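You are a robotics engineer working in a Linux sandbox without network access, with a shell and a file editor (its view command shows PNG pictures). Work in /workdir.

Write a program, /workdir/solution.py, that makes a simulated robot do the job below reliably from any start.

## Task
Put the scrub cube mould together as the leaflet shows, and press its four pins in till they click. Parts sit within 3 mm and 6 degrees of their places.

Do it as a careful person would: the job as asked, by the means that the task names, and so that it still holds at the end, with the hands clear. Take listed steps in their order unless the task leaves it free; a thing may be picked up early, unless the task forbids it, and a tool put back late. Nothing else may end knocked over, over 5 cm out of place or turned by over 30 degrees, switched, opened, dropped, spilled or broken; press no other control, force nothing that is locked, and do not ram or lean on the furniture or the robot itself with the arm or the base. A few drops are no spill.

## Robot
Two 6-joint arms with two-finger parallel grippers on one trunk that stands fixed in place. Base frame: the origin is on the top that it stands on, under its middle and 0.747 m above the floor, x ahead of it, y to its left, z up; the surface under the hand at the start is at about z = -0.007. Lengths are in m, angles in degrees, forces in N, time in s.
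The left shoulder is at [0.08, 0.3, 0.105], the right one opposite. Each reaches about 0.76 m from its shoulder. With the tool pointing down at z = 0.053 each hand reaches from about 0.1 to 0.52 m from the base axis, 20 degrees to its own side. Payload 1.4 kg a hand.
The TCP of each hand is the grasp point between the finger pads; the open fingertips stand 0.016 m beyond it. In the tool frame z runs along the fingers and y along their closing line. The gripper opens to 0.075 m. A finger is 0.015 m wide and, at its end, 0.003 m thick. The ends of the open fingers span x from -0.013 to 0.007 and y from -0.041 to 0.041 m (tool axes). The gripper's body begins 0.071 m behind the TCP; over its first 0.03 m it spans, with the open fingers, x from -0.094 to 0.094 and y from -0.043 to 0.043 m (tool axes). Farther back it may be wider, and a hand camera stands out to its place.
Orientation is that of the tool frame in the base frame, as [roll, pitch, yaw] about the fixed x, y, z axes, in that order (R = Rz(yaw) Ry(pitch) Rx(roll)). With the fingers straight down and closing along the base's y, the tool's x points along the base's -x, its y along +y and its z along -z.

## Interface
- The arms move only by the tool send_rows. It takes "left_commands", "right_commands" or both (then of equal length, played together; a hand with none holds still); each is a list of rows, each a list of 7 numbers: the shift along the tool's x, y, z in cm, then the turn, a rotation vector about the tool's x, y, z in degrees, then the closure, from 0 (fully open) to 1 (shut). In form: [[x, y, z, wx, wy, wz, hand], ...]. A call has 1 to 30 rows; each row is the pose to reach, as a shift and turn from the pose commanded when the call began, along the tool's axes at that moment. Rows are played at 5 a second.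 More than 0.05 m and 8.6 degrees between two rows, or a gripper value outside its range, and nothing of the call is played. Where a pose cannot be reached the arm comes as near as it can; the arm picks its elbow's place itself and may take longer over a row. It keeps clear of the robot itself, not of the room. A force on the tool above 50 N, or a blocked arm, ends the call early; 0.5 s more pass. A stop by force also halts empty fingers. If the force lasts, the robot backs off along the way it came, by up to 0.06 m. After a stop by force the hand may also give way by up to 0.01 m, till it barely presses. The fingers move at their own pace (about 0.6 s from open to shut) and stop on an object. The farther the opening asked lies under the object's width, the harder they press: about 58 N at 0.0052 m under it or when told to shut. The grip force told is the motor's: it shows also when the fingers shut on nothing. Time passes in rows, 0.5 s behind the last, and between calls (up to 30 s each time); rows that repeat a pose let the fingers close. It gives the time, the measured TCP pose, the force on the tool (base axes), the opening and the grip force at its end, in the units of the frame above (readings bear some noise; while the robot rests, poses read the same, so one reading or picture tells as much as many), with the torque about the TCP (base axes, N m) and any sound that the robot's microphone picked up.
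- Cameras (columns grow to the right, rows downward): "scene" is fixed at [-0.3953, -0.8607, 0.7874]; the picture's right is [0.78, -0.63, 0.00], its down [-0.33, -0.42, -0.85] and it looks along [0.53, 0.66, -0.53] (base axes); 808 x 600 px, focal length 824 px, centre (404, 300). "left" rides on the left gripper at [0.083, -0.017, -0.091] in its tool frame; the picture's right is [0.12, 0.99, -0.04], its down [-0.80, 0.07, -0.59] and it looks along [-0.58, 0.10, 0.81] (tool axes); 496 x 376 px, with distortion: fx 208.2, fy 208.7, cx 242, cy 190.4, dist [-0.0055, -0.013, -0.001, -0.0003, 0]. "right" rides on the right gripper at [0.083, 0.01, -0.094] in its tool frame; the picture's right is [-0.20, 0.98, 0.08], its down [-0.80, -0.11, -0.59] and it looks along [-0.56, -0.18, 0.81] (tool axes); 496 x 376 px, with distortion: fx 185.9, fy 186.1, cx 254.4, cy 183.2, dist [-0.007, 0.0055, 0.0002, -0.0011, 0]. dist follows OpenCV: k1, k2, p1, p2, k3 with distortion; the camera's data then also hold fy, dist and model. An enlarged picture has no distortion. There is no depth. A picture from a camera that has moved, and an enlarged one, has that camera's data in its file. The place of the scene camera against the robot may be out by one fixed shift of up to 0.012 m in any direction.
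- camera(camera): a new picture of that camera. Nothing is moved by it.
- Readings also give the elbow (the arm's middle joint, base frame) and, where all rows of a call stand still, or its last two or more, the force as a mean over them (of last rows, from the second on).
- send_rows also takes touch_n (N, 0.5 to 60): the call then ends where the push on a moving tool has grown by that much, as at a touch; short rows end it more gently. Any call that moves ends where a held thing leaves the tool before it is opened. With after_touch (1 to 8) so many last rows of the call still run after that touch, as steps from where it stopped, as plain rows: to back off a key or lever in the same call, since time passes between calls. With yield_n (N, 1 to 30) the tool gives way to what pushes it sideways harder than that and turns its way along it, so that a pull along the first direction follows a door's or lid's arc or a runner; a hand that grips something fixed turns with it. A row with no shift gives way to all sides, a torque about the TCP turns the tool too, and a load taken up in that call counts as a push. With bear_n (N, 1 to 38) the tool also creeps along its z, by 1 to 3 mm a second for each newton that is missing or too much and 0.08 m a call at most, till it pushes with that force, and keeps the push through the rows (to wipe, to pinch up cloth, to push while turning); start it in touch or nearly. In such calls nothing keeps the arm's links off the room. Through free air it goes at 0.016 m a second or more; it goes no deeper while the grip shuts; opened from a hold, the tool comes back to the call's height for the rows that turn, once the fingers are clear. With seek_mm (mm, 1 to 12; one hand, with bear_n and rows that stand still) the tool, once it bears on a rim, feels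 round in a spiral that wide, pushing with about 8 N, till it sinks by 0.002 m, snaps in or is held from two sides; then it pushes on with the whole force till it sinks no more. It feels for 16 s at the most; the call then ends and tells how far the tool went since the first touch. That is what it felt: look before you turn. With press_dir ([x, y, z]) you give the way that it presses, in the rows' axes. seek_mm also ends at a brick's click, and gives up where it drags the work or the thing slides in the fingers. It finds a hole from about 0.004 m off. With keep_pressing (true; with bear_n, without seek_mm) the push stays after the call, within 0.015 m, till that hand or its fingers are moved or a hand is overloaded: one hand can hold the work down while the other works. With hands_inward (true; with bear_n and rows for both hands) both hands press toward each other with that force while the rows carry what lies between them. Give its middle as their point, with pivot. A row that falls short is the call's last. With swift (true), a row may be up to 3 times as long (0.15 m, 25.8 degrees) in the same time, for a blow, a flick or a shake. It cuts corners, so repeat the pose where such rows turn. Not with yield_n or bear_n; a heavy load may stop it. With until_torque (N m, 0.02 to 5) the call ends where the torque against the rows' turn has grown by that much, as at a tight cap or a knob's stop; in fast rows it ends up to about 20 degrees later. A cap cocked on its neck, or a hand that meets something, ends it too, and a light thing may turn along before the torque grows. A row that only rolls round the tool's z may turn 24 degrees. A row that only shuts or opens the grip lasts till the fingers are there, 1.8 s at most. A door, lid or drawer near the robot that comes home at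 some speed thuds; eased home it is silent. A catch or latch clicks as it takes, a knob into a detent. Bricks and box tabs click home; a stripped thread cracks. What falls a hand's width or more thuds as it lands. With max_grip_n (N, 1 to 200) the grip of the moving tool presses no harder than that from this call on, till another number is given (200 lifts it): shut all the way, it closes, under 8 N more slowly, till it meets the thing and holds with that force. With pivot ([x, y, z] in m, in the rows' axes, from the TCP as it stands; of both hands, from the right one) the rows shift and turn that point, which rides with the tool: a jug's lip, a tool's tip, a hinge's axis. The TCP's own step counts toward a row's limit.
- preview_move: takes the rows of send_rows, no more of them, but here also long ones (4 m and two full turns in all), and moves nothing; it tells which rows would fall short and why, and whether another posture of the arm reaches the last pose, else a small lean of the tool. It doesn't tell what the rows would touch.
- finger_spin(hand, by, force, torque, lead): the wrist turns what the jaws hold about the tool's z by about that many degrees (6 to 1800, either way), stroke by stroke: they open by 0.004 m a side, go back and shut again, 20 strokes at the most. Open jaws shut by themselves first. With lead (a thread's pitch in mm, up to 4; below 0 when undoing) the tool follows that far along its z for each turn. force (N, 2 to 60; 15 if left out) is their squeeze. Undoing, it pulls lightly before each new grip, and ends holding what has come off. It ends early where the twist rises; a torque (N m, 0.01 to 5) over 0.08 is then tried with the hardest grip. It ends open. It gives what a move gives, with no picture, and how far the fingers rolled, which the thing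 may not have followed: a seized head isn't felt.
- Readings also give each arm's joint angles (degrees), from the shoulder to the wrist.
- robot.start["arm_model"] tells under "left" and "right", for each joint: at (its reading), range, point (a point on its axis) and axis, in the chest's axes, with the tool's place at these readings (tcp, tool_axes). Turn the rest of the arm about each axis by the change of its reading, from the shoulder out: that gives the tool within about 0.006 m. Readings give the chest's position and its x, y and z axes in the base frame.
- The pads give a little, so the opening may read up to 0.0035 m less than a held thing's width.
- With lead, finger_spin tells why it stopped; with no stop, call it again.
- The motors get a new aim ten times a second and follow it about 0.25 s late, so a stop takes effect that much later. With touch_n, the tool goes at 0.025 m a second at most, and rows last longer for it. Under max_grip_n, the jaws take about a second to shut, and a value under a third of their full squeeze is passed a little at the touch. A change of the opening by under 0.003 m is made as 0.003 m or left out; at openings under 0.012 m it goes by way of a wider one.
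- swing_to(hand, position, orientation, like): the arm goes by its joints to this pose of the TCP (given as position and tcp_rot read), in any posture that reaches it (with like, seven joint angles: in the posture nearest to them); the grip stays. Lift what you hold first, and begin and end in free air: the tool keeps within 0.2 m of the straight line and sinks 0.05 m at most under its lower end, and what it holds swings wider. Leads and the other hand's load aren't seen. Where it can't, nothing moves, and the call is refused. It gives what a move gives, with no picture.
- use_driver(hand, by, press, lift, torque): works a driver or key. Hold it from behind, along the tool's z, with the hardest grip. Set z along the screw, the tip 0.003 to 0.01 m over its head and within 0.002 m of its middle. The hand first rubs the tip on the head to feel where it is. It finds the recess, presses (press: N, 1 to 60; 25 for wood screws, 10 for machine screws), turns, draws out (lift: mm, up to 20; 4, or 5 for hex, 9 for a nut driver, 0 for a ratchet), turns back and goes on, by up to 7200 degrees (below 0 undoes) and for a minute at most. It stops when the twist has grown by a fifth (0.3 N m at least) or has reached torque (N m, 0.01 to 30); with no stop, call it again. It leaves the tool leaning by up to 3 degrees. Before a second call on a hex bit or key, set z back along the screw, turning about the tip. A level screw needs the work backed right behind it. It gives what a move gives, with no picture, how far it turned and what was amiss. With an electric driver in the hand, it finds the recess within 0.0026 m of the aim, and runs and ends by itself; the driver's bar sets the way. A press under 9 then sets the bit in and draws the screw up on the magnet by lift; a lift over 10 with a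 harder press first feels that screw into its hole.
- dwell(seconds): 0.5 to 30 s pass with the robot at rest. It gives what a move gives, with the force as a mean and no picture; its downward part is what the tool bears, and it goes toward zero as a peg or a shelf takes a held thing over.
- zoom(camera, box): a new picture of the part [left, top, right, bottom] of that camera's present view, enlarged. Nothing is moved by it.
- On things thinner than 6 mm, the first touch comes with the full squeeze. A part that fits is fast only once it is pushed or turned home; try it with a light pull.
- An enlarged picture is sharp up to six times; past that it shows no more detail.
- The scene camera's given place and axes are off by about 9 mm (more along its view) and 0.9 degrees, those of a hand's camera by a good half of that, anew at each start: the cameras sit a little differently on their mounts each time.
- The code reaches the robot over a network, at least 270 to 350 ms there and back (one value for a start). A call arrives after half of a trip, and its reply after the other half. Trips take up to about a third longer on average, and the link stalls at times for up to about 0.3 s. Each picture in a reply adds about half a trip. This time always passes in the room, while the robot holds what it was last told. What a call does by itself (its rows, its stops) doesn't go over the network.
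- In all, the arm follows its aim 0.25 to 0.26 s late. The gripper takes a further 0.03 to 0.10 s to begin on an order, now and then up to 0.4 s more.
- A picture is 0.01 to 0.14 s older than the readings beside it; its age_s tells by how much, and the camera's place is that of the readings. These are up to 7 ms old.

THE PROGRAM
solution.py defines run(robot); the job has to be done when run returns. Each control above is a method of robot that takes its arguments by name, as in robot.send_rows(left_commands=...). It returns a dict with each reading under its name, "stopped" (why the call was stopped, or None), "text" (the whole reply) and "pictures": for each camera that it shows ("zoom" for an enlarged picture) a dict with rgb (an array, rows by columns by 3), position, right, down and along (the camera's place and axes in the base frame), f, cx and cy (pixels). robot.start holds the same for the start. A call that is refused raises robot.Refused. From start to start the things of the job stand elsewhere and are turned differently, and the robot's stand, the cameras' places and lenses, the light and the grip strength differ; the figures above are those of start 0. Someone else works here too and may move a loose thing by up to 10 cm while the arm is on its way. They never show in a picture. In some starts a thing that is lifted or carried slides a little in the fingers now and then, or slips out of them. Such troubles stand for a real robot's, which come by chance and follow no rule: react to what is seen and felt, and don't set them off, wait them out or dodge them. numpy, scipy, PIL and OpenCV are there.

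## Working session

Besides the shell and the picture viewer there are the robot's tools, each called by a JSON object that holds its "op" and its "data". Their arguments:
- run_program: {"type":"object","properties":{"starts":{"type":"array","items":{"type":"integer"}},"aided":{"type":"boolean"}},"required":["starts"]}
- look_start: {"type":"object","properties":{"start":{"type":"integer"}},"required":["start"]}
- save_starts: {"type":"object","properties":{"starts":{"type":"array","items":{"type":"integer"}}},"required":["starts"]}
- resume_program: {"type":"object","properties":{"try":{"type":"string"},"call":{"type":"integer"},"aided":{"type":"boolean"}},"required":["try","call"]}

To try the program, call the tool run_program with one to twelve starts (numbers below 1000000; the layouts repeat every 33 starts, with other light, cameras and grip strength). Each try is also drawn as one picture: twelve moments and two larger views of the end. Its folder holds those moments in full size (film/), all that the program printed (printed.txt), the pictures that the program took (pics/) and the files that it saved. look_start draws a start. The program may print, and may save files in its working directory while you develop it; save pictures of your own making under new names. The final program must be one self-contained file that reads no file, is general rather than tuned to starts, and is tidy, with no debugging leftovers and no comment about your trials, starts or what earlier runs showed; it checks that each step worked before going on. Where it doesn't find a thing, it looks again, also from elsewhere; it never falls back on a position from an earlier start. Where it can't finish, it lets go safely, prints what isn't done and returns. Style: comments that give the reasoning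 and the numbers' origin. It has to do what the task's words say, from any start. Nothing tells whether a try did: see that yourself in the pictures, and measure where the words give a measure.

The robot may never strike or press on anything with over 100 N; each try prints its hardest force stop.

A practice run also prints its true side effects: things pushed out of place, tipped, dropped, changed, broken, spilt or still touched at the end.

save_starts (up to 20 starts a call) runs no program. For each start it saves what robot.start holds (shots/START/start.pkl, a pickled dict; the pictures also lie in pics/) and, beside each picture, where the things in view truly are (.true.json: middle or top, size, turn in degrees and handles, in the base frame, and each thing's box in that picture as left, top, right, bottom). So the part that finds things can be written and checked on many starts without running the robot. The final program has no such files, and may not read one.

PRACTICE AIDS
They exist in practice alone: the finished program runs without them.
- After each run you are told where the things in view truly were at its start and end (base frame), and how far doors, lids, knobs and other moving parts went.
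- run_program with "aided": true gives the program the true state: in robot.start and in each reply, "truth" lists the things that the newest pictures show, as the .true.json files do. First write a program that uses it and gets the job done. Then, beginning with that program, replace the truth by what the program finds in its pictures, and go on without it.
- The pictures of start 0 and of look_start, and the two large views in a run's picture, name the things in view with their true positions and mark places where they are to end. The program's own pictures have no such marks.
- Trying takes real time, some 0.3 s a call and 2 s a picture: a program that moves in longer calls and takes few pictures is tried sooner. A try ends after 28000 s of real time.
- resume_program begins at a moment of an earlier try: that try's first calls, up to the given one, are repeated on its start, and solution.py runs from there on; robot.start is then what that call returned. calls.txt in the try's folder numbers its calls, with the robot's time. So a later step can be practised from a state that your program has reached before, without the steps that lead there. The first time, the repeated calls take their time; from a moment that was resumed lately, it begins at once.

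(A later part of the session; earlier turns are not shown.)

```bash
cd /workdir && cat src/g_bench.py src/h_plan.py
```

```text
# ---------------------------------------------------------------- the bench

PARKED = np.array([-75, -20, 100, 70, 90, 0]) * DEG  # either arm, swung out to its own side with the hand raised
TALLEST = 0.075  # nothing of the kit stands higher above the table


def facing(pose, like):
    """Of the two poses that look the same for a part with two like ends, the one nearer to another."""
    return pose if pose[:3, X] @ like[:3, X] > 0 else pose @ turn(Z, math.pi)


class Bench:
    """The two arms, and what their cameras have told of the things on the table."""

    def __init__(self, robot):
        self.arms = [Arm(robot, "left"), Arm(robot, "right")]
        self.table, self.base, self.unit, self.shapes = 0.0, None, MM, {}
        self.built = []  # the mould so far, in the base's frame
        self.unchecked = False  # whether its last part has yet to be found home
        self.loose = []  # the parts seen elsewhere, in the robot's frame
        self.tray = []
        self.failed_grips = []  # the tool's poses
        self.random = np.random.default_rng(0)

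    def mould(self):
        return [Part(shape, self.base @ pose) for shape, pose in self.built]

    def others(self, without=None):
        return [part for part in self.mould() + self.loose + self.tray if part is not without]

    def on_base(self, part):
        return np.all(np.abs(apply(inv(self.base), part.pose[:3, 3])[:2]) < np.array(BASE_HALF) * self.unit)

    def loose_parts(self, name):
        return [part for part in self.loose if part.shape.name == name]

    def forget(self, part):
        self.loose = [other for other in self.loose if other is not part]

    def boxes(self, arm, without=None, high=False):
        """All that the arm has to keep clear of; with high, it stays above whatever may stand on the table."""
        boxes = [*FIXTURES, (self.arms[arm is self.arms[0]].shoulder, (-0.055, -0.055, -0.2), (0.055, 0.055, 0.06)),
                 *[(each.shoulder, *FOOT) for each in self.arms],
                 (shift(), (-1, -1, -1), (1, 1, self.table + TALLEST * high))]
        return boxes if high else boxes + hulls_of(self.others(without))

    def arm_for(self, point):
        return self.arms[int(point[Y] < 0)]

    def park(self, arm):
        if np.abs(arm.joints - PARKED).max() > 10 * DEG:
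            arm.follow(route(arm, PARKED, self.boxes(arm) + self.boxes(arm, high=True)[-1:]))

    def travel(self, arm, posture, high=False, opening=None):
        """Bring one arm to a posture, the other out of its way first."""
        if opening is not None:
            arm.opening = opening
        self.park(self.arms[arm is self.arms[0]])
        arm.follow(route(arm, posture, self.boxes(arm) + self.boxes(arm, high=high)[-1:]))

    def view(self, arm, target, distances, merit=lambda postures, sights: -sights[:, Z]):
        """Go to look at the target, as steeply as may be unless another merit is given."""
        postures, sights = viewpoints(arm, target, distances, self.boxes(arm, high=True))
        self.travel(arm, postures[np.argmax(merit(postures, sights) - 0.01 * norm(postures - arm.joints))], high=True)

    def calibrate(self, arm, hint):
        """Look at the bare base from seven sides, to learn how this arm errs. Gives the base's pose and scale."""
        shape, targets = base_shape(1.0), itertools.cycle([hint, (0.29, 0.1, 0), (0.29, -0.1, 0), (0.29, 0.3, 0)])
        base, pictures, sightings, visited = None, [], [], []

        def novelty(postures, sights):
            return norm((postures[:, None] - visited) * (1, 1, 1, 1, 1, 0.5)).min(1) - 3 * sights[:, Z]

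        for _ in range(20):
            try:
                if base is None:
                    self.view(arm, next(targets), [0.32])
                else:
                    self.view(arm, base[:3, 3], (0.24, 0.28, 0.32), novelty)
            except Setback:
                base = None
                continue
            picture = arm.look()
            pictures.append(picture)
            visited.append(arm.joints)
            base = find_base(picture, shape, BASE_HEIGHT * MM)
            if base is None:
                dbg("no base")
                continue
            base = facing(base, turn(Z, -90 * DEG))
            sightings.append((arm.joints_for(arm.reading), inv(picture.pose) @ base))
            tips = find_fingertips(arm, pictures) if len(sightings) >= 7 else None
            if tips is None:
                continue
            fitted, scale, worst = calibrate(arm, sightings, tips, shift(*base[:2, 3], 0.014) @ turn(Z, yaw_of(base)))
            dbg("calib", arm.hand, fitted[:3, 3] / MM, round(yaw_of(fitted) / DEG, 1), "scale %.4f worst %.1f" % (scale, worst), arm.joint_errors / DEG)
            keep("calib", hand=arm.hand, base=fitted, scale=scale, je=arm.joint_errors, me=arm.mount_error, sightings=sightings, tips=tips)
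            if worst < 7:
                # The base is white, which tells this camera's colour cast.
                spots = picture.project(apply(base, grid(np.linspace(-0.09, 0.09, 10), (-0.04, 0, 0.04), [0]).T))
                arm.gains, arm.calibrated = 215 / np.median(sample(picture.rgb, spots[picture.shows(spots)]), 0), True
                return fitted, scale
            # The sightings disagree, so the base has been moved between them.
            sightings = sightings[3:]
        raise Setback(f"the {arm.hand} camera doesn't find the base")

    def set_up(self):
        left, right = self.arms
        by_right, right_scale = self.calibrate(right, (0.29, 0.05, 0))
        by_left, left_scale = self.calibrate(left, by_right[:3, 3])
        # Each arm's foot stands some millimetres from where it is said to; both are to tell of one frame.
        self.base = by_left
        if norm(gap(by_left, by_right)[:3]) < 0.035:
            self.base = nudged(by_left, gap(by_left, by_right) / 2)
            left.restand(self.base @ inv(by_left))
            right.restand(self.base @ inv(by_right))
        scale = (left_scale + right_scale) / 2
        self.unit, self.table = scale * MM, self.base[Z, 3] - BASE_HEIGHT * scale * MM
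        self.shapes = {"pin": pin_shape(scale), **{name: plate_shape(name, scale) for name in PLATES}}
        self.built = [Part(base_shape(scale), np.eye(4))]

    def outlooks(self, side):
        """Yield pictures of the table from one place after another, beginning on this side of the base (1 is left)."""
        spots = grid(np.arange(0.05, TABLE[1][X], 0.015), np.arange(TABLE[0][Y], TABLE[1][Y], 0.015), [self.table]).T
        # The trays stand about 0.27 m beside the base. A place grows less likely each time that a picture shows it.
        distances = norm(spots[:, :2] - self.base[:2, 3] - (0, side * 0.27))
        odds = np.exp(-distances / 0.15) * np.where(distances < 0.15, 3, 1)

        def merit(postures, sights):
            shown = arm.would_see(postures, spots) @ odds
            return shown / (shown.max() + 1e-12) - sights[:, Z]

        for _ in range(16):
            target = spots[odds.argmax()] + self.random.normal(size=3) * (0.01, 0.01, 0)
            arm = self.arm_for(target)
            try:
                self.view(arm, target, (0.3, 0.33), merit)
            except Setback:
                odds[norm(spots - target) < 0.06] /= 5
                continue
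            odds[arm.would_see(arm.joints, spots)] /= 5
            yield arm.look()

    def survey(self, wanted):
        """Look for standing plates until as many of each kind are known as wanted says."""
        found, parts, floor = [], [], self.table + TRAY[2] * self.unit
        self.loose = [part for part in self.loose if part.shape.name not in wanted]

        def scan(picture):
            """Note the plates of which both ends show, and give those of which that has yet to be."""
            seen = [sighting for name in wanted for sighting in find_plates(picture, self.shapes[name], floor, self.others())
                    if not self.on_base(sighting[1])]
            found.extend((score, part) for score, part in seen if picture.shows(picture.project(beyond_ends(part, 0.005))).all())
            return [part for _, part in seen if not any(same_place(other.pose, part.pose) for _, other in found)]

        for picture in self.outlooks(1 if PLATES[next(iter(wanted))][4] else -1):
            if glimpsed := scan(picture):
                ends = np.concatenate([beyond_ends(part, 0.015) for part in glimpsed])
                arm = self.arm_for(ends.mean(0))
                with contextlib.suppress(Setback):
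                    self.view(arm, ends.mean(0), (0.24, 0.28), lambda postures, sights: arm.would_see(postures, ends).mean(1) - sights[:, Z])
                    scan(arm.look())
            parts = []
            for _, part in sorted(found, key=lambda sighting: -sighting[0]):
                if not any(same_place(other.pose, part.pose) for other in parts):
                    parts.append(part)
            if all(sum(part.shape.name == name for part in parts) >= count for name, count in wanted.items()):
                break
        self.loose += parts

    def place_tray(self):
        """The long plates stand in the slots of their tray, which tells where its rim and rack are."""
        poses = [facing(part.pose, turn(Z, -90 * DEG)) for part in self.loose_parts("side wall") + self.loose_parts("long divider")]
        poses.sort(key=lambda pose: pose[X, 3])
        if len(poses) == len(TRAY_SLOTS):
            middles = [apply(pose, (0, -slot * self.unit, 0)) for pose, slot in zip(poses, TRAY_SLOTS)]
            pose = shift(*np.median(middles, 0)[:2], self.table) @ turn(Z, np.median([yaw_of(pose) for pose in poses]))
            self.tray = [Part(tray_shape(self.unit / MM), pose)]
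            # Till the pins have been looked for, the rack is taken to be full.
            racked = pose @ frame(origin=grid(RACK_HOLES, [RACK[0]], [RACK[3] + HEAD_HALF]).T * self.unit)
            self.loose = [part for part in self.loose if part.shape.name != "pin"] + [Part(self.shapes["pin"], pin) for pin in racked]

    def find_mould(self):
        """Look where the mould is now."""
        x, y = self.base[:2, 3]
        for dx, dy in [(0, 0), (0, 0.08), (0, -0.08), (-0.06, 0), (0.06, 0)]:
            arm = min(self.arms, key=lambda arm: abs(arm.shoulder[Y, 3] - y - dy) + 0.3 * (arm.held is not None))
            try:
                self.view(arm, (x + dx, y + dy, self.table), (0.3, 0.33))
            except Setback:
                continue
            picture = arm.look()
            guesses = [self.base, *(facing(pose, self.base) for pose in base_guesses(picture, self.built[0].shape, self.base[Z, 3]))]
            for shape, seat in [part for part in self.built if part.shape.name in PLATES][-1:]:
                plates = find_plates(picture, shape, (self.base @ seat)[Z, 3], [], 0)
                guesses += [facing(plate.pose, self.base @ seat) @ inv(seat) for _, plate in plates]
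            fits = [fit([picture], self.built, guess, (8, 8, 3, 0.5, 0.5, 3), 8) for guess in guesses]
            pose, share = max(fits, key=lambda result: result[1])
            dbg("find mould", gap(self.base, pose) / np.repeat([MM, DEG], 3), np.array([f[1] for f in fits]))
            if share > 0.65:
                self.base = pose
                return
        raise Setback("the mould can't be found")

    def hidden_share(self, arm, points, sights):
        """For each direction of sight, the share of the points that known things hide."""
        eyes, ends = (points - 0.1 * sights[:, None]).reshape(-1, 3), np.tile(points, (len(sights), 1))
        hidden = [blocked(apply(inv(pose), eyes), apply(inv(pose), ends), np.array([box])) for pose, *box in self.boxes(arm)]
        return np.any(hidden, 0).reshape(len(sights), -1).mean(1)

    def examine_pins(self, near):
        """Look closely from two sides at what seems to be a pin, and note the pins that are there."""
        arm, pictures = self.arm_for(near), []
        patch = grid(*(near[:2, None] + np.linspace(-0.012, 0.012, 4)), [self.table + 0.012]).T

        def merit(postures, sights):
            apart = sum(np.arccos(np.clip(sights @ unit(near - picture.pose[:3, 3]), math.cos(40 * DEG), 1)) for picture in pictures)
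            return apart - sights[:, Z] - self.hidden_share(arm, patch, sights)

        for _ in range(2):
            self.view(arm, near, (0.2, 0.24, 0.28), merit)
            pictures.append(arm.look(near + grid(*[(-0.03, 0.03)] * 3).T))
        for pose in find_pins(pictures, self.shapes["pin"], near, self.table, [part for part in self.others() if part.shape.name != "pin"]):
            if np.all(norm(self.known_pins() - pose[:3, 3]) > 0.012):
                self.loose.append(Part(self.shapes["pin"], pose))

    def known_pins(self):
        return np.reshape([part.pose[:3, 3] for part in self.others() if part.shape.name == "pin"], (-1, 3))

    def survey_pins(self, count):
        """Look for pins until this many loose ones are known."""
        self.loose = [part for part in self.loose if part.shape.name != "pin"]
        for picture in self.outlooks(1):
            for spot in red_spots(picture):
                eye, ray = picture.pose[:3, 3], picture.ray(spot)
                near = eye + ray * (self.table + 0.025 - eye[Z]) / min(ray[Z], -0.01)
                if on_table(near) and np.all(norm(np.cross(self.known_pins() - eye, ray)) > 0.014):
                    with contextlib.suppress(Setback):
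                        self.examine_pins(near)
            if len(self.loose_parts("pin")) >= count:
                return


# ---------------------------------------------------------------- choosing grips

LIFT = 0.05  # the straight way up from a grip or a seat: it takes a plate's foot above the others' tops
GAPE = 0.011  # by how much the open fingers are wider than the part
PINCH = shift(-1.5 * MM, 0, -10.5 * MM)  # a pin lies this near the fingers' ends, which keeps them off the table
# Merits are 0 at best; 1 is about the worth of a millimetre of room beside a finger.
LAST_RESORT = -20


class Grips(NamedTuple):
    poses: np.ndarray  # of the tool, in the part's frame
    merits: np.ndarray
    width: float
    opening: float
    offset: np.ndarray = np.eye(4)  # of the open hand; the shutting fingers draw the part into line


class Move(NamedTuple):
    merit: float
    arm: Arm
    part: Part
    grip: np.ndarray
    kind: Grips
    goal: np.ndarray


def likenesses(shape):
    """The turns about its z after which a part looks as before."""
    return turn(Z, np.arange(0, 360, 10 if shape.name == "pin" else 180) * DEG)


def setting_grips(shape):
    """The grips with which a part can be set in: the best are in its middle and from straight above."""
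    if shape.name == "pin":
        along, lean = grid((0, 5 * shape.unit), np.r_[-70:-44:4, -40:41:10, 46:71:4] * DEG)
        poses = shift(z=along) @ pointing_down(0, lean) @ PINCH
    else:
        # Cross parts are held between the long plates, where the tapering fingers can't go as deep.
        depth = 0.023 if PLATES[shape.name][4] else 0.016
        along, lean = grid(np.arange(-60, 61, 4) * shape.unit, np.arange(-40, 41, 10) * DEG)
        poses = shift(along, 0, shape.height - depth) @ pointing_down(0, lean) @ shift(z=-FINGERTIP)
    return Grips(poses, -np.abs(along) / 0.02 - np.abs(lean) / (20 * DEG), shape.thickness, shape.thickness + GAPE)


def carrying_grips(shape):
    """The grips that only carry a lying pin: by its head or, where it lies against something, by its shaft or its ends."""
    along, lean, back = grid((0, -8, 8), np.r_[-135:-44:15, 45:136:15], (0, 2.5))
    head = Grips(shift(z=along * shape.unit) @ pointing_down(0, lean * DEG) @ PINCH @ shift(z=-back * MM),
                 -np.abs(along) / 10 - np.abs(np.abs(lean) - 90) / 20 - 1.5 * back, shape.thickness, shape.thickness + GAPE)
    # The fingers' slanting backs must lean away from the head.
    lean, width = np.r_[-140:-109:15, 60:136:15], 2 * SHAFT_RADIUS * shape.unit
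    shaft = Grips(shift(z=-27 * shape.unit) @ pointing_down(0, lean * DEG) @ PINCH @ shift(z=-2 * MM),
                  -5 - np.abs(np.abs(lean) - 90) / 20, width, width + 0.009)
    top, tip, back = HEAD_HALF * shape.unit, PIN_TIP * shape.unit, shift(z=-2 * MM)
    ends = Grips(shift(z=(top + tip) / 2) @ turn(X, np.array([-90, 90]) * DEG) @ PINCH @ back, np.full(2, -7.0), top - tip, top - tip + GAPE)
    return [head, shaft, ends,
            *(grips._replace(merits=grips.merits - 3, offset=shift(y=side * 3 * MM)) for grips in (head, shaft) for side in (-1, 1)),
            *(shaft._replace(merits=shaft.merits - 3, opening=0.024, offset=turn(Z, side * 30 * DEG)) for side in (-1, 1))]


def ease(arm, poses, opening, boxes, lift=LIFT):
    """For each tool pose, the merit of bringing the open hand straight down to it; -inf if that can't be done."""
    low, high = arm.joints_for(poses), arm.joints_for(shift(z=lift) @ poses)
    slack, room = np.minimum(arm.slack(low), arm.slack(high)), np.full(poses.shape[:-2], FAR)
    askew = np.abs(poses[..., Z, Y])
    good = (slack > SLACK) & (askew < math.sin(22 * DEG)) & (poses[..., Z, Z] < -0.3)
    # Just above the grip, so that the nearness of the floor to the fingertips doesn't hide that of other things.
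    for height, width in ((2.5 * MM, opening), (2.5 * MM, max(opening - GAPE, 0)), (lift / 4, opening), (lift, opening)):
        room[good] = np.minimum(room[good], clearance(arm, arm.joints_for(shift(z=height) @ poses[good]), width, boxes))
        good &= room > -4 * MM
    # Places are known only to some millimetres and the soft arms do no harm by a graze, so an overlap may be tried.
    cramp = np.interp(room / MM, (-4, -1, 1, 5), (2 * LAST_RESORT, LAST_RESORT, -4, 0))
    # An arm that is nearly stretched follows its commands badly.
    stretch = np.minimum(high[..., 2] / DEG - 50, 0) / 8
    return np.where(good, cramp + np.minimum(slack / DEG - 8, 0) / 3 + stretch - 5 * askew, -np.inf)


def easiest(arm, shape, poses, grips, opening, boxes):
    """For each grip, the best ease with a part at one of these poses or their likenesses, and that pose."""
    poses = (np.array(poses)[:, None] @ likenesses(shape)).reshape(-1, 4, 4)
    eases = ease(arm, poses[:, None] @ grips, opening, boxes)
    return eases.max(0), poses[eases.argmax(0)]
```

```bash
cd /workdir && cat src/i_hands.py
```

```text
# ---------------------------------------------------------------- handling

HOVER = 0.004  # the gap at which a hand or its load is steered over the place where it is to go down
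# Where a part is tried in turn when it doesn't go in: mm along the pads, mm across them, degrees of yaw. The camera
# tells least of a pin's tip along the pads, and of a plate's far end, which the fingers hide.
PIN_TRIES = [(0, 0, 0), (0, 0, 0), (2.5, 0, 0), (-2.5, 0, 0), (5, 0, 0), (-5, 0, 0)]
PLATE_TRIES = [(0, 0, 0), (0, 0, 0), (0, 0, 0.4), (0, 0, -0.4), (0, 0.8, 0), (0, -0.8, 0), (1.2, 0, 0), (-1.2, 0, 0)]
IN_PADS = (1, 0, 1, 0, 1, 0)  # the shifts and the turn that a part is free to make between the pads


def steer(arm, measure, tolerance, points=(TIPS,), rounds=5):
    """Bring the tool to the goal that measure gives each time anew, till these points of it are near enough."""
    for _ in range(rounds):
        goal = measure()
        misses = apply(arm.pose, points) - apply(goal, points)
        dbg("   steer", misses.ravel() / MM)
        if norm(misses[:, :2]).max() < tolerance and np.abs(misses[:, Z]).max() < tolerance + 1.5 * MM:
            break
        (arm.slide if norm(misses).max() > 0.007 else arm.nudge)(goal)
        tolerance *= 1.15
    return goal


def check_grip(arm):
    # The thinnest part is 4 mm thick, and the pads give by about one.
    if arm.held is not None and arm.width < 1.5 * MM:
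        name, arm.held = arm.held.name, None
        raise Setback(f"the {name} has slipped out of the fingers")


def feet(shape):
    """A pin's tip, or the two ends of a plate's lower edge."""
    if shape.name == "pin":
        return np.array([(0, 0, PIN_TIP * shape.unit)])
    return np.array([(-shape.half_length, 0, 0), (shape.half_length, 0, 0)])


class Hands(Bench):
    def __init__(self, robot):
        super().__init__(robot)
        self.move = None  # the last one begun

    def refit(self, arm, part, reach):
        """Note and give the pose of a loose part as the hand's camera now sees it."""
        pin = part.shape.name == "pin"
        picture = arm.look(apply(part.pose, 1.3 * part.shape.points) if pin else None)
        if pin:
            attitude = frame(part.pose[:3, :3])
            place, share = fit_near([picture], [Part(part.shape, attitude)], frame(origin=part.pose[:3, 3]),
                                    (4, 4, 1.5, 0.7, 0.7, 6), reach, self.others(part))
            pose = place @ attitude
        else:
            # What one arm has seen may be as much as 8 mm elsewhere for the other.
            guesses = part.pose @ shift(y=np.array([0, -reach, reach]) * MM)
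            pose, _ = best_fit([picture], part.shape, guesses, (8, 4, 1.5, 0.2, 0.2, 2), 6, self.others(part))
            pose, share = fit_standing(picture, part.shape, pose, self.others(part))
        dbg("refit", gap(part.pose, pose) / np.repeat([MM, DEG], 3), "%.2f" % share)
        if share < 0.5:
            raise Setback(f"the {part.shape.name} isn't where it was")
        part.pose[:] = pose
        return pose

    def straddle(self, arm, part, grip):
        """Bring the open fingers down round a loose part, from high above it. Gives the pose meant for the tool."""
        tool = self.refit(arm, part, 7) @ grip
        overs = shift(z=np.arange(0, LIFT, MM))
        over = overs[max(np.flatnonzero(room_for_hand(arm, overs @ tool, 0, hulls_of([part])) < HOVER + 2 * MM))]
        # Beside a wall, the hand comes down well away from it, so as not to land on its top, and then goes up to it.
        across = unit(tool[:3, Y] * (1, 1, 0))
        sides = frame(origin=np.outer((-HOVER, HOVER), across)) @ over @ tool
        away = np.diff(np.minimum(room_for_hand(arm, sides, arm.opening, self.boxes(arm, part)), HOVER))[0] / 2
        for aside in (0, 0, 1.5 * MM, -1.5 * MM):
            arm.slide(frame(origin=away * across) @ over @ tool)
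            tool = self.refit(arm, part, 2) @ grip
            aim = frame(origin=(aside - away / 4) * across) @ tool
            steer(arm, lambda: over @ aim, (0.9 if part.shape.name == "pin" else 1.2) * MM)
            arm.sink(aim, 2.5 * MM)
            miss = apply(arm.pose, TIPS) - apply(aim, TIPS)
            dbg("straddle", "over %.0f away %.1f" % (over[Z, 3] / MM, away / MM), miss / MM, arm.force)
            if miss[Z] < 5 * MM and norm(miss) < 9 * MM:
                steer(arm, lambda: aim, (1.2 if part.shape.name == "pin" else 2.5) * MM, rounds=2)
                return tool
        raise Setback(f"the fingers have met something beside the {part.shape.name}")

    def pick(self, move):
        arm, part, shape, grip = move.arm, move.part, move.part.shape, move.grip @ move.kind.offset
        dbg("MOVE", shape.name, move.arm.hand, "%.1f" % move.merit, move.part.pose[:3, 3] / MM, "lean", round(math.acos(min(1, -move.grip[Z, Z])) / DEG), "w", round(move.kind.width / MM), twist(move.kind.offset)[[1, 5]] / (MM, DEG), (inv(self.base) @ move.goal)[:3, 3] / MM)
        self.move = move
        self.failed_grips.append(part.pose @ grip)
        self.travel(arm, arm.joints_for(shift(z=LIFT) @ part.pose @ grip), opening=move.kind.opening)
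        tool = self.straddle(arm, part, grip)
        arm.set_opening(0.0)
        dbg("gripped", arm.width / MM, gap(tool, arm.pose) / np.repeat([MM, DEG], 3))
        if abs(arm.width + MM - move.kind.width) > 1.5 * MM + 0.05 * move.kind.width:
            arm.set_opening(move.kind.opening)
            raise Setback(f"the fingers haven't closed on the {shape.name} as they should")
        self.forget(part)
        arm.held, arm.hold = shape, motion(twist(inv(arm.pose) @ tool) * IN_PADS) @ inv(move.grip)
        arm.slide(shift(z=LIFT) @ tool, 0.008)
        check_grip(arm)
        self.failed_grips.pop()

    def let_go(self, arm):
        arm.slide(arm.pose)
        arm.set_opening(min(arm.width + GAPE, FULL_OPENING))
        arm.held = None
        self.withdraw(arm)

    def withdraw(self, arm):
        """Raise the hand as far as it goes straight up, by LIFT at most."""
        poses = shift(z=np.linspace(0, LIFT, 11)) @ arm.pose
        arm.slide(poses[max(0, np.cumprod(arm.slack(arm.joints_for(poses)) > 0).sum() - 1)], 0.008)

    def see_held(self, arm, picture, reach):
        """The pose in the tool of the held part, which may have slid and turned in the plane of the pads."""
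        shape = arm.held
        check_grip(arm)
        if shape.name == "pin":
            picture, reach = arm.look(apply(arm.pose @ arm.hold, 1.3 * shape.points)), 2
        elif picture is None:
            picture = arm.look()
        members = [Part(shape, arm.hold)]
        # The camera looks along the pads, so the grip tells the part's tilt better than a picture, unless it has slid.
        pose, share = fit([picture], members, arm.pose, (2, 0.3, 2, 0.2, 3 if shape.name == "pin" else 1, 0.3), reach, self.mould())
        slid = None, 0
        for x, z, angle in sorted(grid((0, -4, 4, -8, 8), (0, -4, 4, 8, 12), (0, -8, 8, -16, 16)).T, key=norm):
            guess = arm.pose @ shift(x * MM, 0, z * MM) @ turn(Y, angle * DEG)
            slid = best_of([slid, fit([picture], members, guess, (3, 0.3, 3, 0.2, 4, 0.3), reach, self.mould())])
            if max(share, slid[1]) > 0.68:
                break
        dbg("held", twist(inv(arm.pose) @ pose) / np.repeat([MM, DEG], 3), "%.2f" % share)
        if max(share, slid[1]) < 0.45:
            raise Setback(f"the {shape.name} can't be made out between the fingers")
        if slid[1] < share + 0.04:
            return inv(arm.pose) @ pose @ arm.hold
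        slip = twist(inv(arm.pose) @ slid[0])
        dbg("slid", slip / np.repeat([MM, DEG], 3), "%.2f" % slid[1])
        seen, arm.hold = motion(slip) @ arm.hold, motion(slip * IN_PADS) @ arm.hold
        return seen

    def see_mould(self, picture, reach, load=()):
        base, share = fit_near([picture], self.built, self.base, (4, 4, 3, 0.5, 0.5, 1.5), reach, load)
        dbg("mould", twist(inv(self.base) @ base) / np.repeat([MM, DEG], 3), "%.2f" % share)
        if share < 0.55:
            raise Setback("the mould isn't where it was")
        self.base = base

    def place(self, arm, seat):
        """Set the held part into this seat of the mould."""
        shape, ends = arm.held, feet(arm.held)
        if shape.name == "pin":
            depth, tries, play = (-HEAD_HALF - PIN_TIP - PIN_PROUD) * self.unit, PIN_TRIES, 2.5 * MM
        else:
            depth, tries, play = GROOVE_DEPTH * self.unit if PLATES[shape.name][4] else shape.height, PLATE_TRIES, 1 * MM

        def seated(reach=2):
            """The tool's pose with the part in its seat. Both are seen from one place, so the camera's errors drop out."""
            picture = arm.look()
            hold = self.see_held(arm, picture, reach)
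            self.see_mould(picture, reach, [Part(shape, arm.pose @ hold)])
            return self.base @ seat @ inv(hold)

        self.travel(arm, arm.joints_for(shift(z=LIFT) @ self.base @ seat @ inv(arm.hold)))
        self.forget_clicks()
        drift = 0
        for forth, aside, yaw in np.array(tries) * (MM, MM, DEG):
            goal = seated(6)
            across = unit(goal[:3, Y] * (1, 1, 0))
            along = np.cross(across, (0, 0, 1))
            over = np.r_[(forth - drift) * along + aside * across + (0, 0, depth + HOVER), 0, 0, yaw]
            arm.slide(shift(z=2 * MM) @ nudged(goal, over))
            goal = steer(arm, lambda: nudged(seated(), over), 0.75 * MM, apply(arm.hold, ends))
            # 7 mm too far makes the soft arm push with about 3 N.
            arm.sink(goal, depth + HOVER + 0.007)
            # Little is seen of a part that is in, so the hold measured before is the truer one.
            hold, goal = arm.hold, seated(3)
            misses = apply(arm.pose @ arm.hold, ends) - apply(goal @ arm.hold, ends)
            dbg("   at", (misses @ np.c_[along, across, (0, 0, 1)]).ravel() / MM, arm.force)
            if self.clicked() or misses[:, Z].max() < min(0.6 * depth, 0.012) and norm(misses[:, :2].mean(0)) < 4.5 * MM:
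                self.built.append(Part(shape, seat))
                self.unchecked = True
                self.let_go(arm)
                return
            # The arm doesn't go quite straight down, and will stray in the same way the next time.
            drift += np.clip((misses.mean(0) @ along - forth) / 2, -play, play)
            arm.hold = hold
            arm.slide(shift(z=depth + 2 * HOVER - misses[:, Z].min()) @ arm.pose)
        raise Setback(f"the {shape.name} doesn't go in")

    def clicked(self):
        return any(arm.heard_click for arm in self.arms)

    def forget_clicks(self):
        for arm in self.arms:
            arm.heard_click = False

    def lay_down(self, arm, pose):
        """Put the held part down at this pose."""
        self.travel(arm, arm.joints_for(shift(z=LIFT) @ pose @ inv(arm.hold)))
        goal = pose @ inv(arm.hold)
        with contextlib.suppress(Setback):
            goal = pose @ inv(self.see_held(arm, None, 6))
        check_grip(arm)
        arm.slide(shift(z=2 * HOVER) @ goal)
        arm.sink(goal, 0.005)
        dbg("laid", gap(goal, arm.pose)[:3] / MM, arm.force)
        self.loose.append(Part(arm.held, unspun(pose) if arm.held.name == "pin" else pose))
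        self.let_go(arm)

    def press(self, point, most):
        """Push down on this point of the mould with the shut fingertips, with this force at most, till a click."""
        tools = shift(*point) @ pointing_down(np.arange(0, 360, 15) * DEG) @ shift(PINCH[X, 3], 0, -FINGERTIP - HOVER)
        merits = np.array([ease(arm, self.base @ tools, 0, self.boxes(arm), 0.015) - norm(apply(self.base, point) - arm.shoulder[:3, 3])
                           for arm in self.arms])
        if merits.max() == -np.inf:
            raise Setback("no hand reaches the place to press")
        arm, tool = self.arms[merits.max(1).argmax()], tools[merits.max(0).argmax()]
        self.travel(arm, arm.joints_for(shift(z=0.015) @ self.base @ tool), opening=0.0)

        def measure(reach=2):
            self.see_mould(arm.look(), reach)
            return self.base @ tool

        arm.slide(shift(z=2 * MM) @ measure(6))
        arm.sink(steer(arm, measure, 1.0 * MM), HOVER)
        rest = arm.command.copy()
        for force in range(4, most + 1, 4):
            arm.push(rest, (force - 2, force))
            off = arm.tips_under(0.8 * force) - apply(self.base @ tool, TIPS)
            dbg("push", force, off / MM, arm.force, arm.reply.get("heard"))
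            # Farther off than this, the fingertips are about to slide off the pin, or there is none.
            if self.clicked() or norm(off[:2]) > 0.007 or off[Z] < -HOVER - 0.016:
                break
            # The load bends the arm aside, and the fingertips would tip the pin over with them.
            rest[:3, 3] = *(rest[:2, 3] - 1.5 * off[:2]), arm.reading[Z, 3]
        arm.play(straight(arm.command, arm.reading, 0.012, 4 * DEG))
        self.withdraw(arm)

    def inspect(self, part):
        """The pose of a part of the mould in the frame of its seat, seen from a slant; None if it isn't there."""
        shape, middle = part.shape, apply(self.base @ part.pose, part.shape.points.mean(0))
        arm = self.arm_for(middle)
        slant = (lambda sights: sights[:, Z]) if shape.name == "pin" else lambda sights: np.abs(sights @ (self.base @ part.pose)[:3, Y])
        self.view(arm, middle, (0.24, 0.28), lambda postures, sights: slant(sights))
        picture = arm.look(apply(self.base, self.built[0].shape.points))
        self.see_mould(picture, 6)
        rest = [Part(other.shape, self.base @ other.pose) for other in self.built if other is not part]
        guesses = self.base @ part.pose @ shift(z=np.array([0, 5, 10, -5, -10]) * MM)
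        pose, share = best_fit([picture], shape, guesses, (0.5, 0.3, 5, 0.3, 2, 0.2), 3, rest)
        dbg("rises", shape.name, (apply(inv(self.base @ part.pose) @ pose, feet(shape)) - feet(shape))[:, Z] / MM, "%.2f" % share)
        return inv(self.base @ part.pose) @ pose if share > 0.55 else None
```

```bash
cd /workdir && cat src/j_job.py src/z_log.py; cat build.sh sub.py sumr.sh pr.sh mkresume.py; ls runs | tail -30
```

```text
# ---------------------------------------------------------------- the job

PATIENCE = 24  # steps spent on one part; one that fails counts for three


class Job(Hands):
    def __init__(self, robot):
        super().__init__(robot)
        self.known = set()  # the kinds of parts that have been looked for since the last setback

    def seats(self, name):
        """Where the leaflet has the parts of this kind, in the base's frame."""
        if name == "pin":
            return shift(*(grid((-1, 1), (-1, 1)).T * HOLE * self.unit).T, (EAR[2] + HEAD_HALF + PIN_PROUD) * self.unit)
        if PLATES[name][4]:
            return [shift(0, y * self.unit, -GROOVE_DEPTH * self.unit) for y, width in GROOVES if 0 < width - PLATES[name][2] < 2]
        return [shift(x=x * self.unit) @ turn(Z, 90 * DEG) for x, width in UP_NOTCHES if 0 < width - PLATES[name][2] < 2]

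    def open_seats(self, name):
        taken = [part.pose for part in self.built if part.shape.name == name]
        return [seat for seat in self.seats(name) if all(norm(seat[:2, 3] - pose[:2, 3]) > 0.01 for pose in taken)]

    def moves(self, parts, goals, grips):
        """For each goal that can be served, the best way to bring one of the parts there with one of these grips."""
        shape, best = parts[0].shape, {}
        for arm in self.arms:
            picks = [easiest(arm, shape, [part.pose], grips.poses @ grips.offset, grips.opening, self.boxes(arm, part)) for part in parts]
            takes, starts = (np.array(values) for values in zip(*picks))
            takes += grips.merits
            for tool in self.failed_grips:
                apart = inv(tool) @ starts @ grips.poses @ grips.offset
                takes -= 12 * ((norm(apart[..., :3, 3]) < 0.012) & (np.trace(apart, 0, -2, -1) > 2 + 2 * math.cos(20 * DEG)))
            usable = np.flatnonzero(takes.max(0) > -np.inf)
            for i, goal in enumerate(goals if len(usable) else ()):
                boxes = self.boxes(arm, parts[0] if len(parts) == 1 else None)
                puts, ends = easiest(arm, shape, [goal], grips.poses[usable], grips.width + GAPE, boxes)
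                merits = takes[:, usable] + puts
                p, k = np.unravel_index(merits.argmax(), merits.shape)
                if merits.max() > (best[i].merit if i in best else -np.inf):
                    spin = inv(parts[p].pose) @ starts[p, usable[k]]
                    best[i] = Move(merits.max(), arm, parts[p], spin @ grips.poses[usable[k]], grips, ends[k] @ inv(spin))
        return best

    def lies(self, seats, without=None):
        """For each heading, a free place for a pin to lie on or beside the tray, and the merit of setting it in from there."""
        arm, shape, boxes = self.arms[0], self.shapes["pin"], self.boxes(self.arms[0], without)
        x, y, yaw = grid((-178, -81, 0, 81), (-18, 24, 67), np.arange(0, 360, 15) * DEG)
        on_tray = np.abs(x) < TRAY[0]
        lies = (self.tray[0].pose @ shift(x * self.unit, y * self.unit, (TRAY[2] * on_tray + HEAD_RADIUS) * self.unit) @ turn(Z, yaw)
                @ turn(Y, 90 * DEG) @ shift(z=-(PIN_TIP + HEAD_HALF) / 2 * self.unit))
        grips = setting_grips(shape)
        puts = grips.merits + easiest(arm, shape, seats, grips.poses, grips.opening, boxes)[0]
        slanting = np.isfinite(puts) & (grips.poses[:, Z, Z] > -0.72)
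        tools = lies[:, None, None] @ turn(Z, np.array([[0], [math.pi]])) @ grips.poses[slanting]
        merits = (ease(arm, tools, grips.opening, boxes) + puts[slanting]).max((1, 2), initial=LAST_RESORT)
        axes = apply(lies, np.outer(np.linspace(PIN_TIP, HEAD_HALF, 6), (0, 0, self.unit)))
        for pose, low, high in boxes:
            if apply(pose, high)[Z] > self.table + 0.008:
                local = apply(inv(pose), axes)
                merits[norm(local - np.clip(local, low, high)).min(1) < 0.012] = -np.inf
        best = merits.reshape(-1, 24).argmax(0) * 24 + np.arange(24)
        return lies[best], merits[best]

    def fetch(self, name):
        if name not in self.known or not self.loose_parts(name):
            self.take_stock(name)
        parts = self.loose_parts(name)
        if not parts:
            raise Setback(f"no {name} is to be seen")
        # What has been left on the mould is in the way of the rest.
        self.take_one([part for part in parts if self.on_base(part)] or parts)

    def take_one(self, parts):
        """Pick up one of these like parts in such a way that it can be set in or, failing that, laid better."""
        name = parts[0].shape.name
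        seats = self.base @ np.array(self.open_seats(name))
        moves = list(self.moves(parts, seats, setting_grips(self.shapes[name])).values())
        # The seat that is hardest to serve gets the first choice of the parts.
        move = min((move for move in moves if move.merit > LAST_RESORT), key=lambda move: move.merit, default=None)
        if move is None:
            for pin in parts if name == "pin" else ():
                lies, merits = self.lies(seats, pin)
                moves += [move._replace(merit=move.merit + merits[i]) for grips in carrying_grips(pin.shape)
                          for i, move in self.moves([pin], lies, grips).items()]
            move = max(moves, key=lambda move: move.merit, default=None)
        if move is None:
            raise Setback(f"no arm can take a {name} from where it is")
        self.pick(move)

    def deliver(self, arm):
        """Set the held part into the mould; a pin that can't be, as it is held, is laid down for a better grip."""
        shape = arm.held
        self.see_held(arm, None, 6)

        def easiest_goal(goals, merits):
            choices = [easiest(arm, shape, [goal], inv(arm.hold)[None], arm.width + GAPE, self.boxes(arm)) for goal in goals]
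            return max(((ease[0] + merit, pose[0]) for (ease, pose), merit in zip(choices, merits)), key=lambda choice: choice[0])

        seats = self.base @ np.array(self.open_seats(shape.name))
        merit, goal = easiest_goal(seats, -4 * (norm(seats[:, :3, 3] - self.move.goal[:3, 3]) > 0.015))
        dbg("DELIVER", "%.1f" % merit)
        if merit > (LAST_RESORT if shape.name == "pin" else -np.inf):
            self.place(arm, inv(self.base) @ goal)
            return
        merit, goal = easiest_goal(*self.lies(seats)) if shape.name == "pin" else (merit, goal)
        if merit == -np.inf:
            raise Setback(f"the {shape.name} can't be set in as it is held")
        dbg("LAY", "%.1f" % merit, goal[:3, 3] / MM, goal[:3, Z])
        self.lay_down(arm, goal)

    def bring_home(self, part):
        """See to it that the part set in last is all the way down."""
        pin = part.shape.name == "pin"
        if pin and not self.clicked():
            # Push fits take up to 32 N, and a quarter of the commanded force is lost to the joints' friction.
            self.press(apply(part.pose, (0, 0, HEAD_HALF * self.unit)), 48)
        seen, clicked = self.inspect(part), pin and self.clicked()
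        if seen is None and not clicked:
            self.built, self.unchecked = self.built[:-1], False
            raise Setback(f"the {part.shape.name} isn't to be seen in its place")
        if pin:
            if seen is not None and seen[Z, 3] + PIN_PROUD * self.unit > (4 if clicked else 1.5) * MM:
                self.forget_clicks()
                raise Setback("the pin hasn't gone home")
            part.pose[Z, 3] -= PIN_PROUD * self.unit
        elif apply(seen, feet(part.shape))[:, Z].max() > 3 * MM:
            # The plates fit loosely, so one that stands proud rests on something: it has to come out again.
            proud = Part(part.shape, self.base @ self.built.pop().pose @ seen)
            self.loose.append(proud)
            try:
                self.take_one([proud])
            finally:
                self.forget(proud)
                self.unchecked = all(arm.held is None for arm in self.arms)
                self.built += [part] * self.unchecked
        self.unchecked = False

    def take_stock(self, name):
        """Look for the missing parts of this kind and of the kind that shares its tray."""
        if name == "pin":
            self.survey_pins(len(self.open_seats(name)))
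            self.known.add(name)
            return
        kinds = [kind for kind in PLATES if PLATES[kind][4] == PLATES[name][4]]
        self.survey({kind: len(self.open_seats(kind)) for kind in kinds})
        self.place_tray()
        if not self.tray:
            raise Setback("not all of the long plates are to be seen")
        self.known.update(kinds)

    def recover(self):
        """After a setback: raise the hands, see what they hold, and trust no place before it has been seen again."""
        self.known = set()
        for arm in self.arms:
            arm.set_opening(arm.opening)
            with contextlib.suppress(Setback):
                check_grip(arm)
            if arm.pose[Z, 3] < self.table + TALLEST + FINGERTIP:
                self.withdraw(arm)
        self.find_mould()

    def next_step(self):
        """What the leaflet has next, as a function and its argument; None when the mould is finished."""
        if self.unchecked:
            return self.bring_home, self.built[-1]
        for arm in self.arms:
            if arm.held is not None:
                return self.deliver, arm
        return next(((self.fetch, name) for name in [*PLATES, "pin"] if self.open_seats(name)), None)

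    def work(self):
        """Take step after step, and give up after too many without a further part going home."""
        self.set_up()
        patience, setback = PATIENCE, None
        while patience > 0:
            try:
                if setback:
                    self.recover()
                save_state(self)
                step, home = self.next_step(), len(self.built) - self.unchecked
                if step is None:
                    return
                step[0](step[1])
                patience, setback = PATIENCE if len(self.built) - self.unchecked > home else patience - 1, None
            except (Setback, self.arms[0].robot.Refused) as error:
                dbg("SETBACK", error)
                patience, setback = patience - 3, error
        raise Setback(setback or "the part is handled again and again to no end")

    def leave(self):
        """Put back what is still held, and take the hands away."""
        for arm in self.arms:
            if arm.held is not None:
                try:
                    self.lay_down(arm, self.move.part.pose)
                except Setback as setback:
                    print("The part in hand couldn't be put back:", setback)
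        for arm in self.arms:
            with contextlib.suppress(Setback):
                self.park(arm)

    def missing(self):
        home = [part.shape.name for part in self.built[:len(self.built) - self.unchecked]]
        counts = {name: len(self.seats(name)) - home.count(name) for name in [*PLATES, "pin"]}
        return ", ".join(f"{count} x {name}" for name, count in counts.items() if count)


def run(robot):
    job = Job(robot)
    try:
        job.work()
        print("Done: the mould is together and its four pins are home.")
    except (Setback, robot.Refused) as setback:
        print(f"Not done, as {setback}. Not in place: {job.missing()}.")
    job.leave()


import pickle as _pickle, time as _time
class _Logged:
    def __init__(self, robot):
        self._r = robot; self.start = robot.start; self.Refused = robot.Refused
        self.log = [('start', {}, self._strip(robot.start))]
        self.notes = []
    def _strip(self, r):
        o = dict(r)
        o['pictures'] = {k: {a: (b if a != 'rgb' else cv2.imencode('.jpg', b[:, :, ::-1], [cv2.IMWRITE_JPEG_QUALITY, 93, cv2.IMWRITE_JPEG_SAMPLING_FACTOR, cv2.IMWRITE_JPEG_SAMPLING_FACTOR_444])[1].tobytes()) for a, b in v.items()} for k, v in r.get('pictures', {}).items()}
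        return o
    def __getattr__(self, name):
        f = getattr(self._r, name)
        def g(**kw):
            try:
                r = f(**kw)
            except Exception as e:
                self.log.append((name, kw, {'refused': str(e)})); raise
            self.log.append((name, kw, self._strip(r)))
            return r
        return g
_run = run
_L = None
def dbg(*a):
    print('[%d]' % (len(_L.log) - 1), *a)
def dbg_index():
    return len(_L.log) - 1
def keep(name, **kw):
    import copy
    _L.notes.append((len(_L.log) - 1, name, copy.deepcopy(kw)))
def run(robot):
    global _L
    np.set_printoptions(precision=2, suppress=True, linewidth=200)
    L = _L = _Logged(robot); t0 = _time.time(); c0 = _time.process_time()
    try:
        _run(L)
    except BaseException:
        import traceback; print('CRASH', traceback.format_exc())
    finally:
        _pickle.dump((L.log, L.notes), open('log.pkl', 'wb'))
        print('wall %.0f cpu %.0f calls %d' % (_time.time() - t0, _time.process_time() - c0, len(L.log)))
        print(' ' * 3000)
def save_state(job):
    keep("state", job={k: ([(p.shape.name, p.pose) for p in v] if k in ("built", "loose", "tray", "clicked") else v) for k, v in job.__dict__.items() if k not in ("arms", "shapes", "move")},
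         move=job.move and (job.move.part.shape.name, job.move.part.pose, job.move.goal),
         arms=[{k: (v.name if k == "held" and v else v) for k, v in a.__dict__.items() if k not in ("robot", "lens", "reply", "full_view")} for a in job.arms])
#!/bin/bash
# usage: build.sh file1 file2 ... -> dev solution.py with logger
cat "$@" src/z_log.py > solution.py && python3 -m py_compile solution.py
def sub(p,a,b):
    import glob
    p=glob.glob('src/%s_*.py'%p)[0] if len(p)==1 else p
    s=open(p).read(); assert s.count(a)==1,(p,a,s.count(a)); open(p,'w').write(s.replace(a,b))
def between(p,a,b,new):
    """replace from a up to (not including) b; b=None: to the end"""
    import glob
    p=glob.glob('src/%s_*.py'%p)[0] if len(p)==1 else p
    s=open(p).read(); assert s.count(a)==1,(p,a,s.count(a)); i=s.index(a); j=len(s) if b is None else s.index(b,i); open(p,'w').write(s[:i]+new+s[j:])
#!/bin/bash
for d in $(ls -d runs/$1_* | sort -V); do echo "== $d"; grep -E "SETBACK|STOP|Error|[Dd]one|slid |^wall |no base" $d/printed.txt | cut -c1-${2:-170} | sed 's/ *$//'; done
#!/bin/bash
# pr.sh run from to [exclude regex]
cut -c1-190 runs/$1/printed.txt | sed 's/ *$//' | awk -F'[][]' -v a=$2 -v b=$3 '$2>=a && $2<=b' | grep -Ev "${4:-^$}" | sed -E 's/ +/ /g'
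"""usage: mkresume.py rundir call -> prints python that defines restore(robot)"""
import sys,pickle,base64
from dev import *
log,notes=loadlog(sys.argv[1]); call=int(sys.argv[2])
st=[k for i,n,k in notes if n=='state' and i==call][-1]
start=st.get('start') or {k:v for k,v in log[0][2].items() if k!='truth'}
start=dict(start); start['pictures']={k:{a:b for a,b in v.items() if a!='rgb'} for k,v in start['pictures'].items()}
print('''

def restore(robot):
    import base64, pickle, types
    start, st = pickle.loads(base64.b64decode(%r))
    for v in start['pictures'].values(): v['rgb'] = np.zeros((376, 496, 3), np.uint8)
    job = Job(types.SimpleNamespace(start=start))
    sc = st['job']['unit'] / MM
    job.shapes = {"pin": pin_shape(sc), **{n: plate_shape(n, sc) for n in PLATES}}
    sh = dict(job.shapes, base=base_shape(sc), tray=tray_shape(sc))
    for k, v in st['job'].items(): setattr(job, k, [Part(sh[n], p) for n, p in v] if k in ("built", "loose", "tray") else v)
    for a, d in zip(job.arms, st['arms']):
        a.__dict__.update(d); a.robot = robot; a.held = sh.get(a.held)
    if st.get('move'): job.move = Move(0, None, Part(sh[st['move'][0]], st['move'][1]), None, None, st['move'][2])
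    return job
''' % base64.b64encode(pickle.dumps((start,st))))
018_start2
018_start20
018_start27
018_start4
018_start6
019_start1
019_start10
019_start13
019_start14
019_start18
019_start2
019_start20
019_start27
019_start3
019_start4
019_start5
019_start6
020_start20
020_start4
021_start1
021_start10
021_start13
021_start14
021_start18
021_start2
021_start27
021_start3
021_start5
021_start6
022_start5
```

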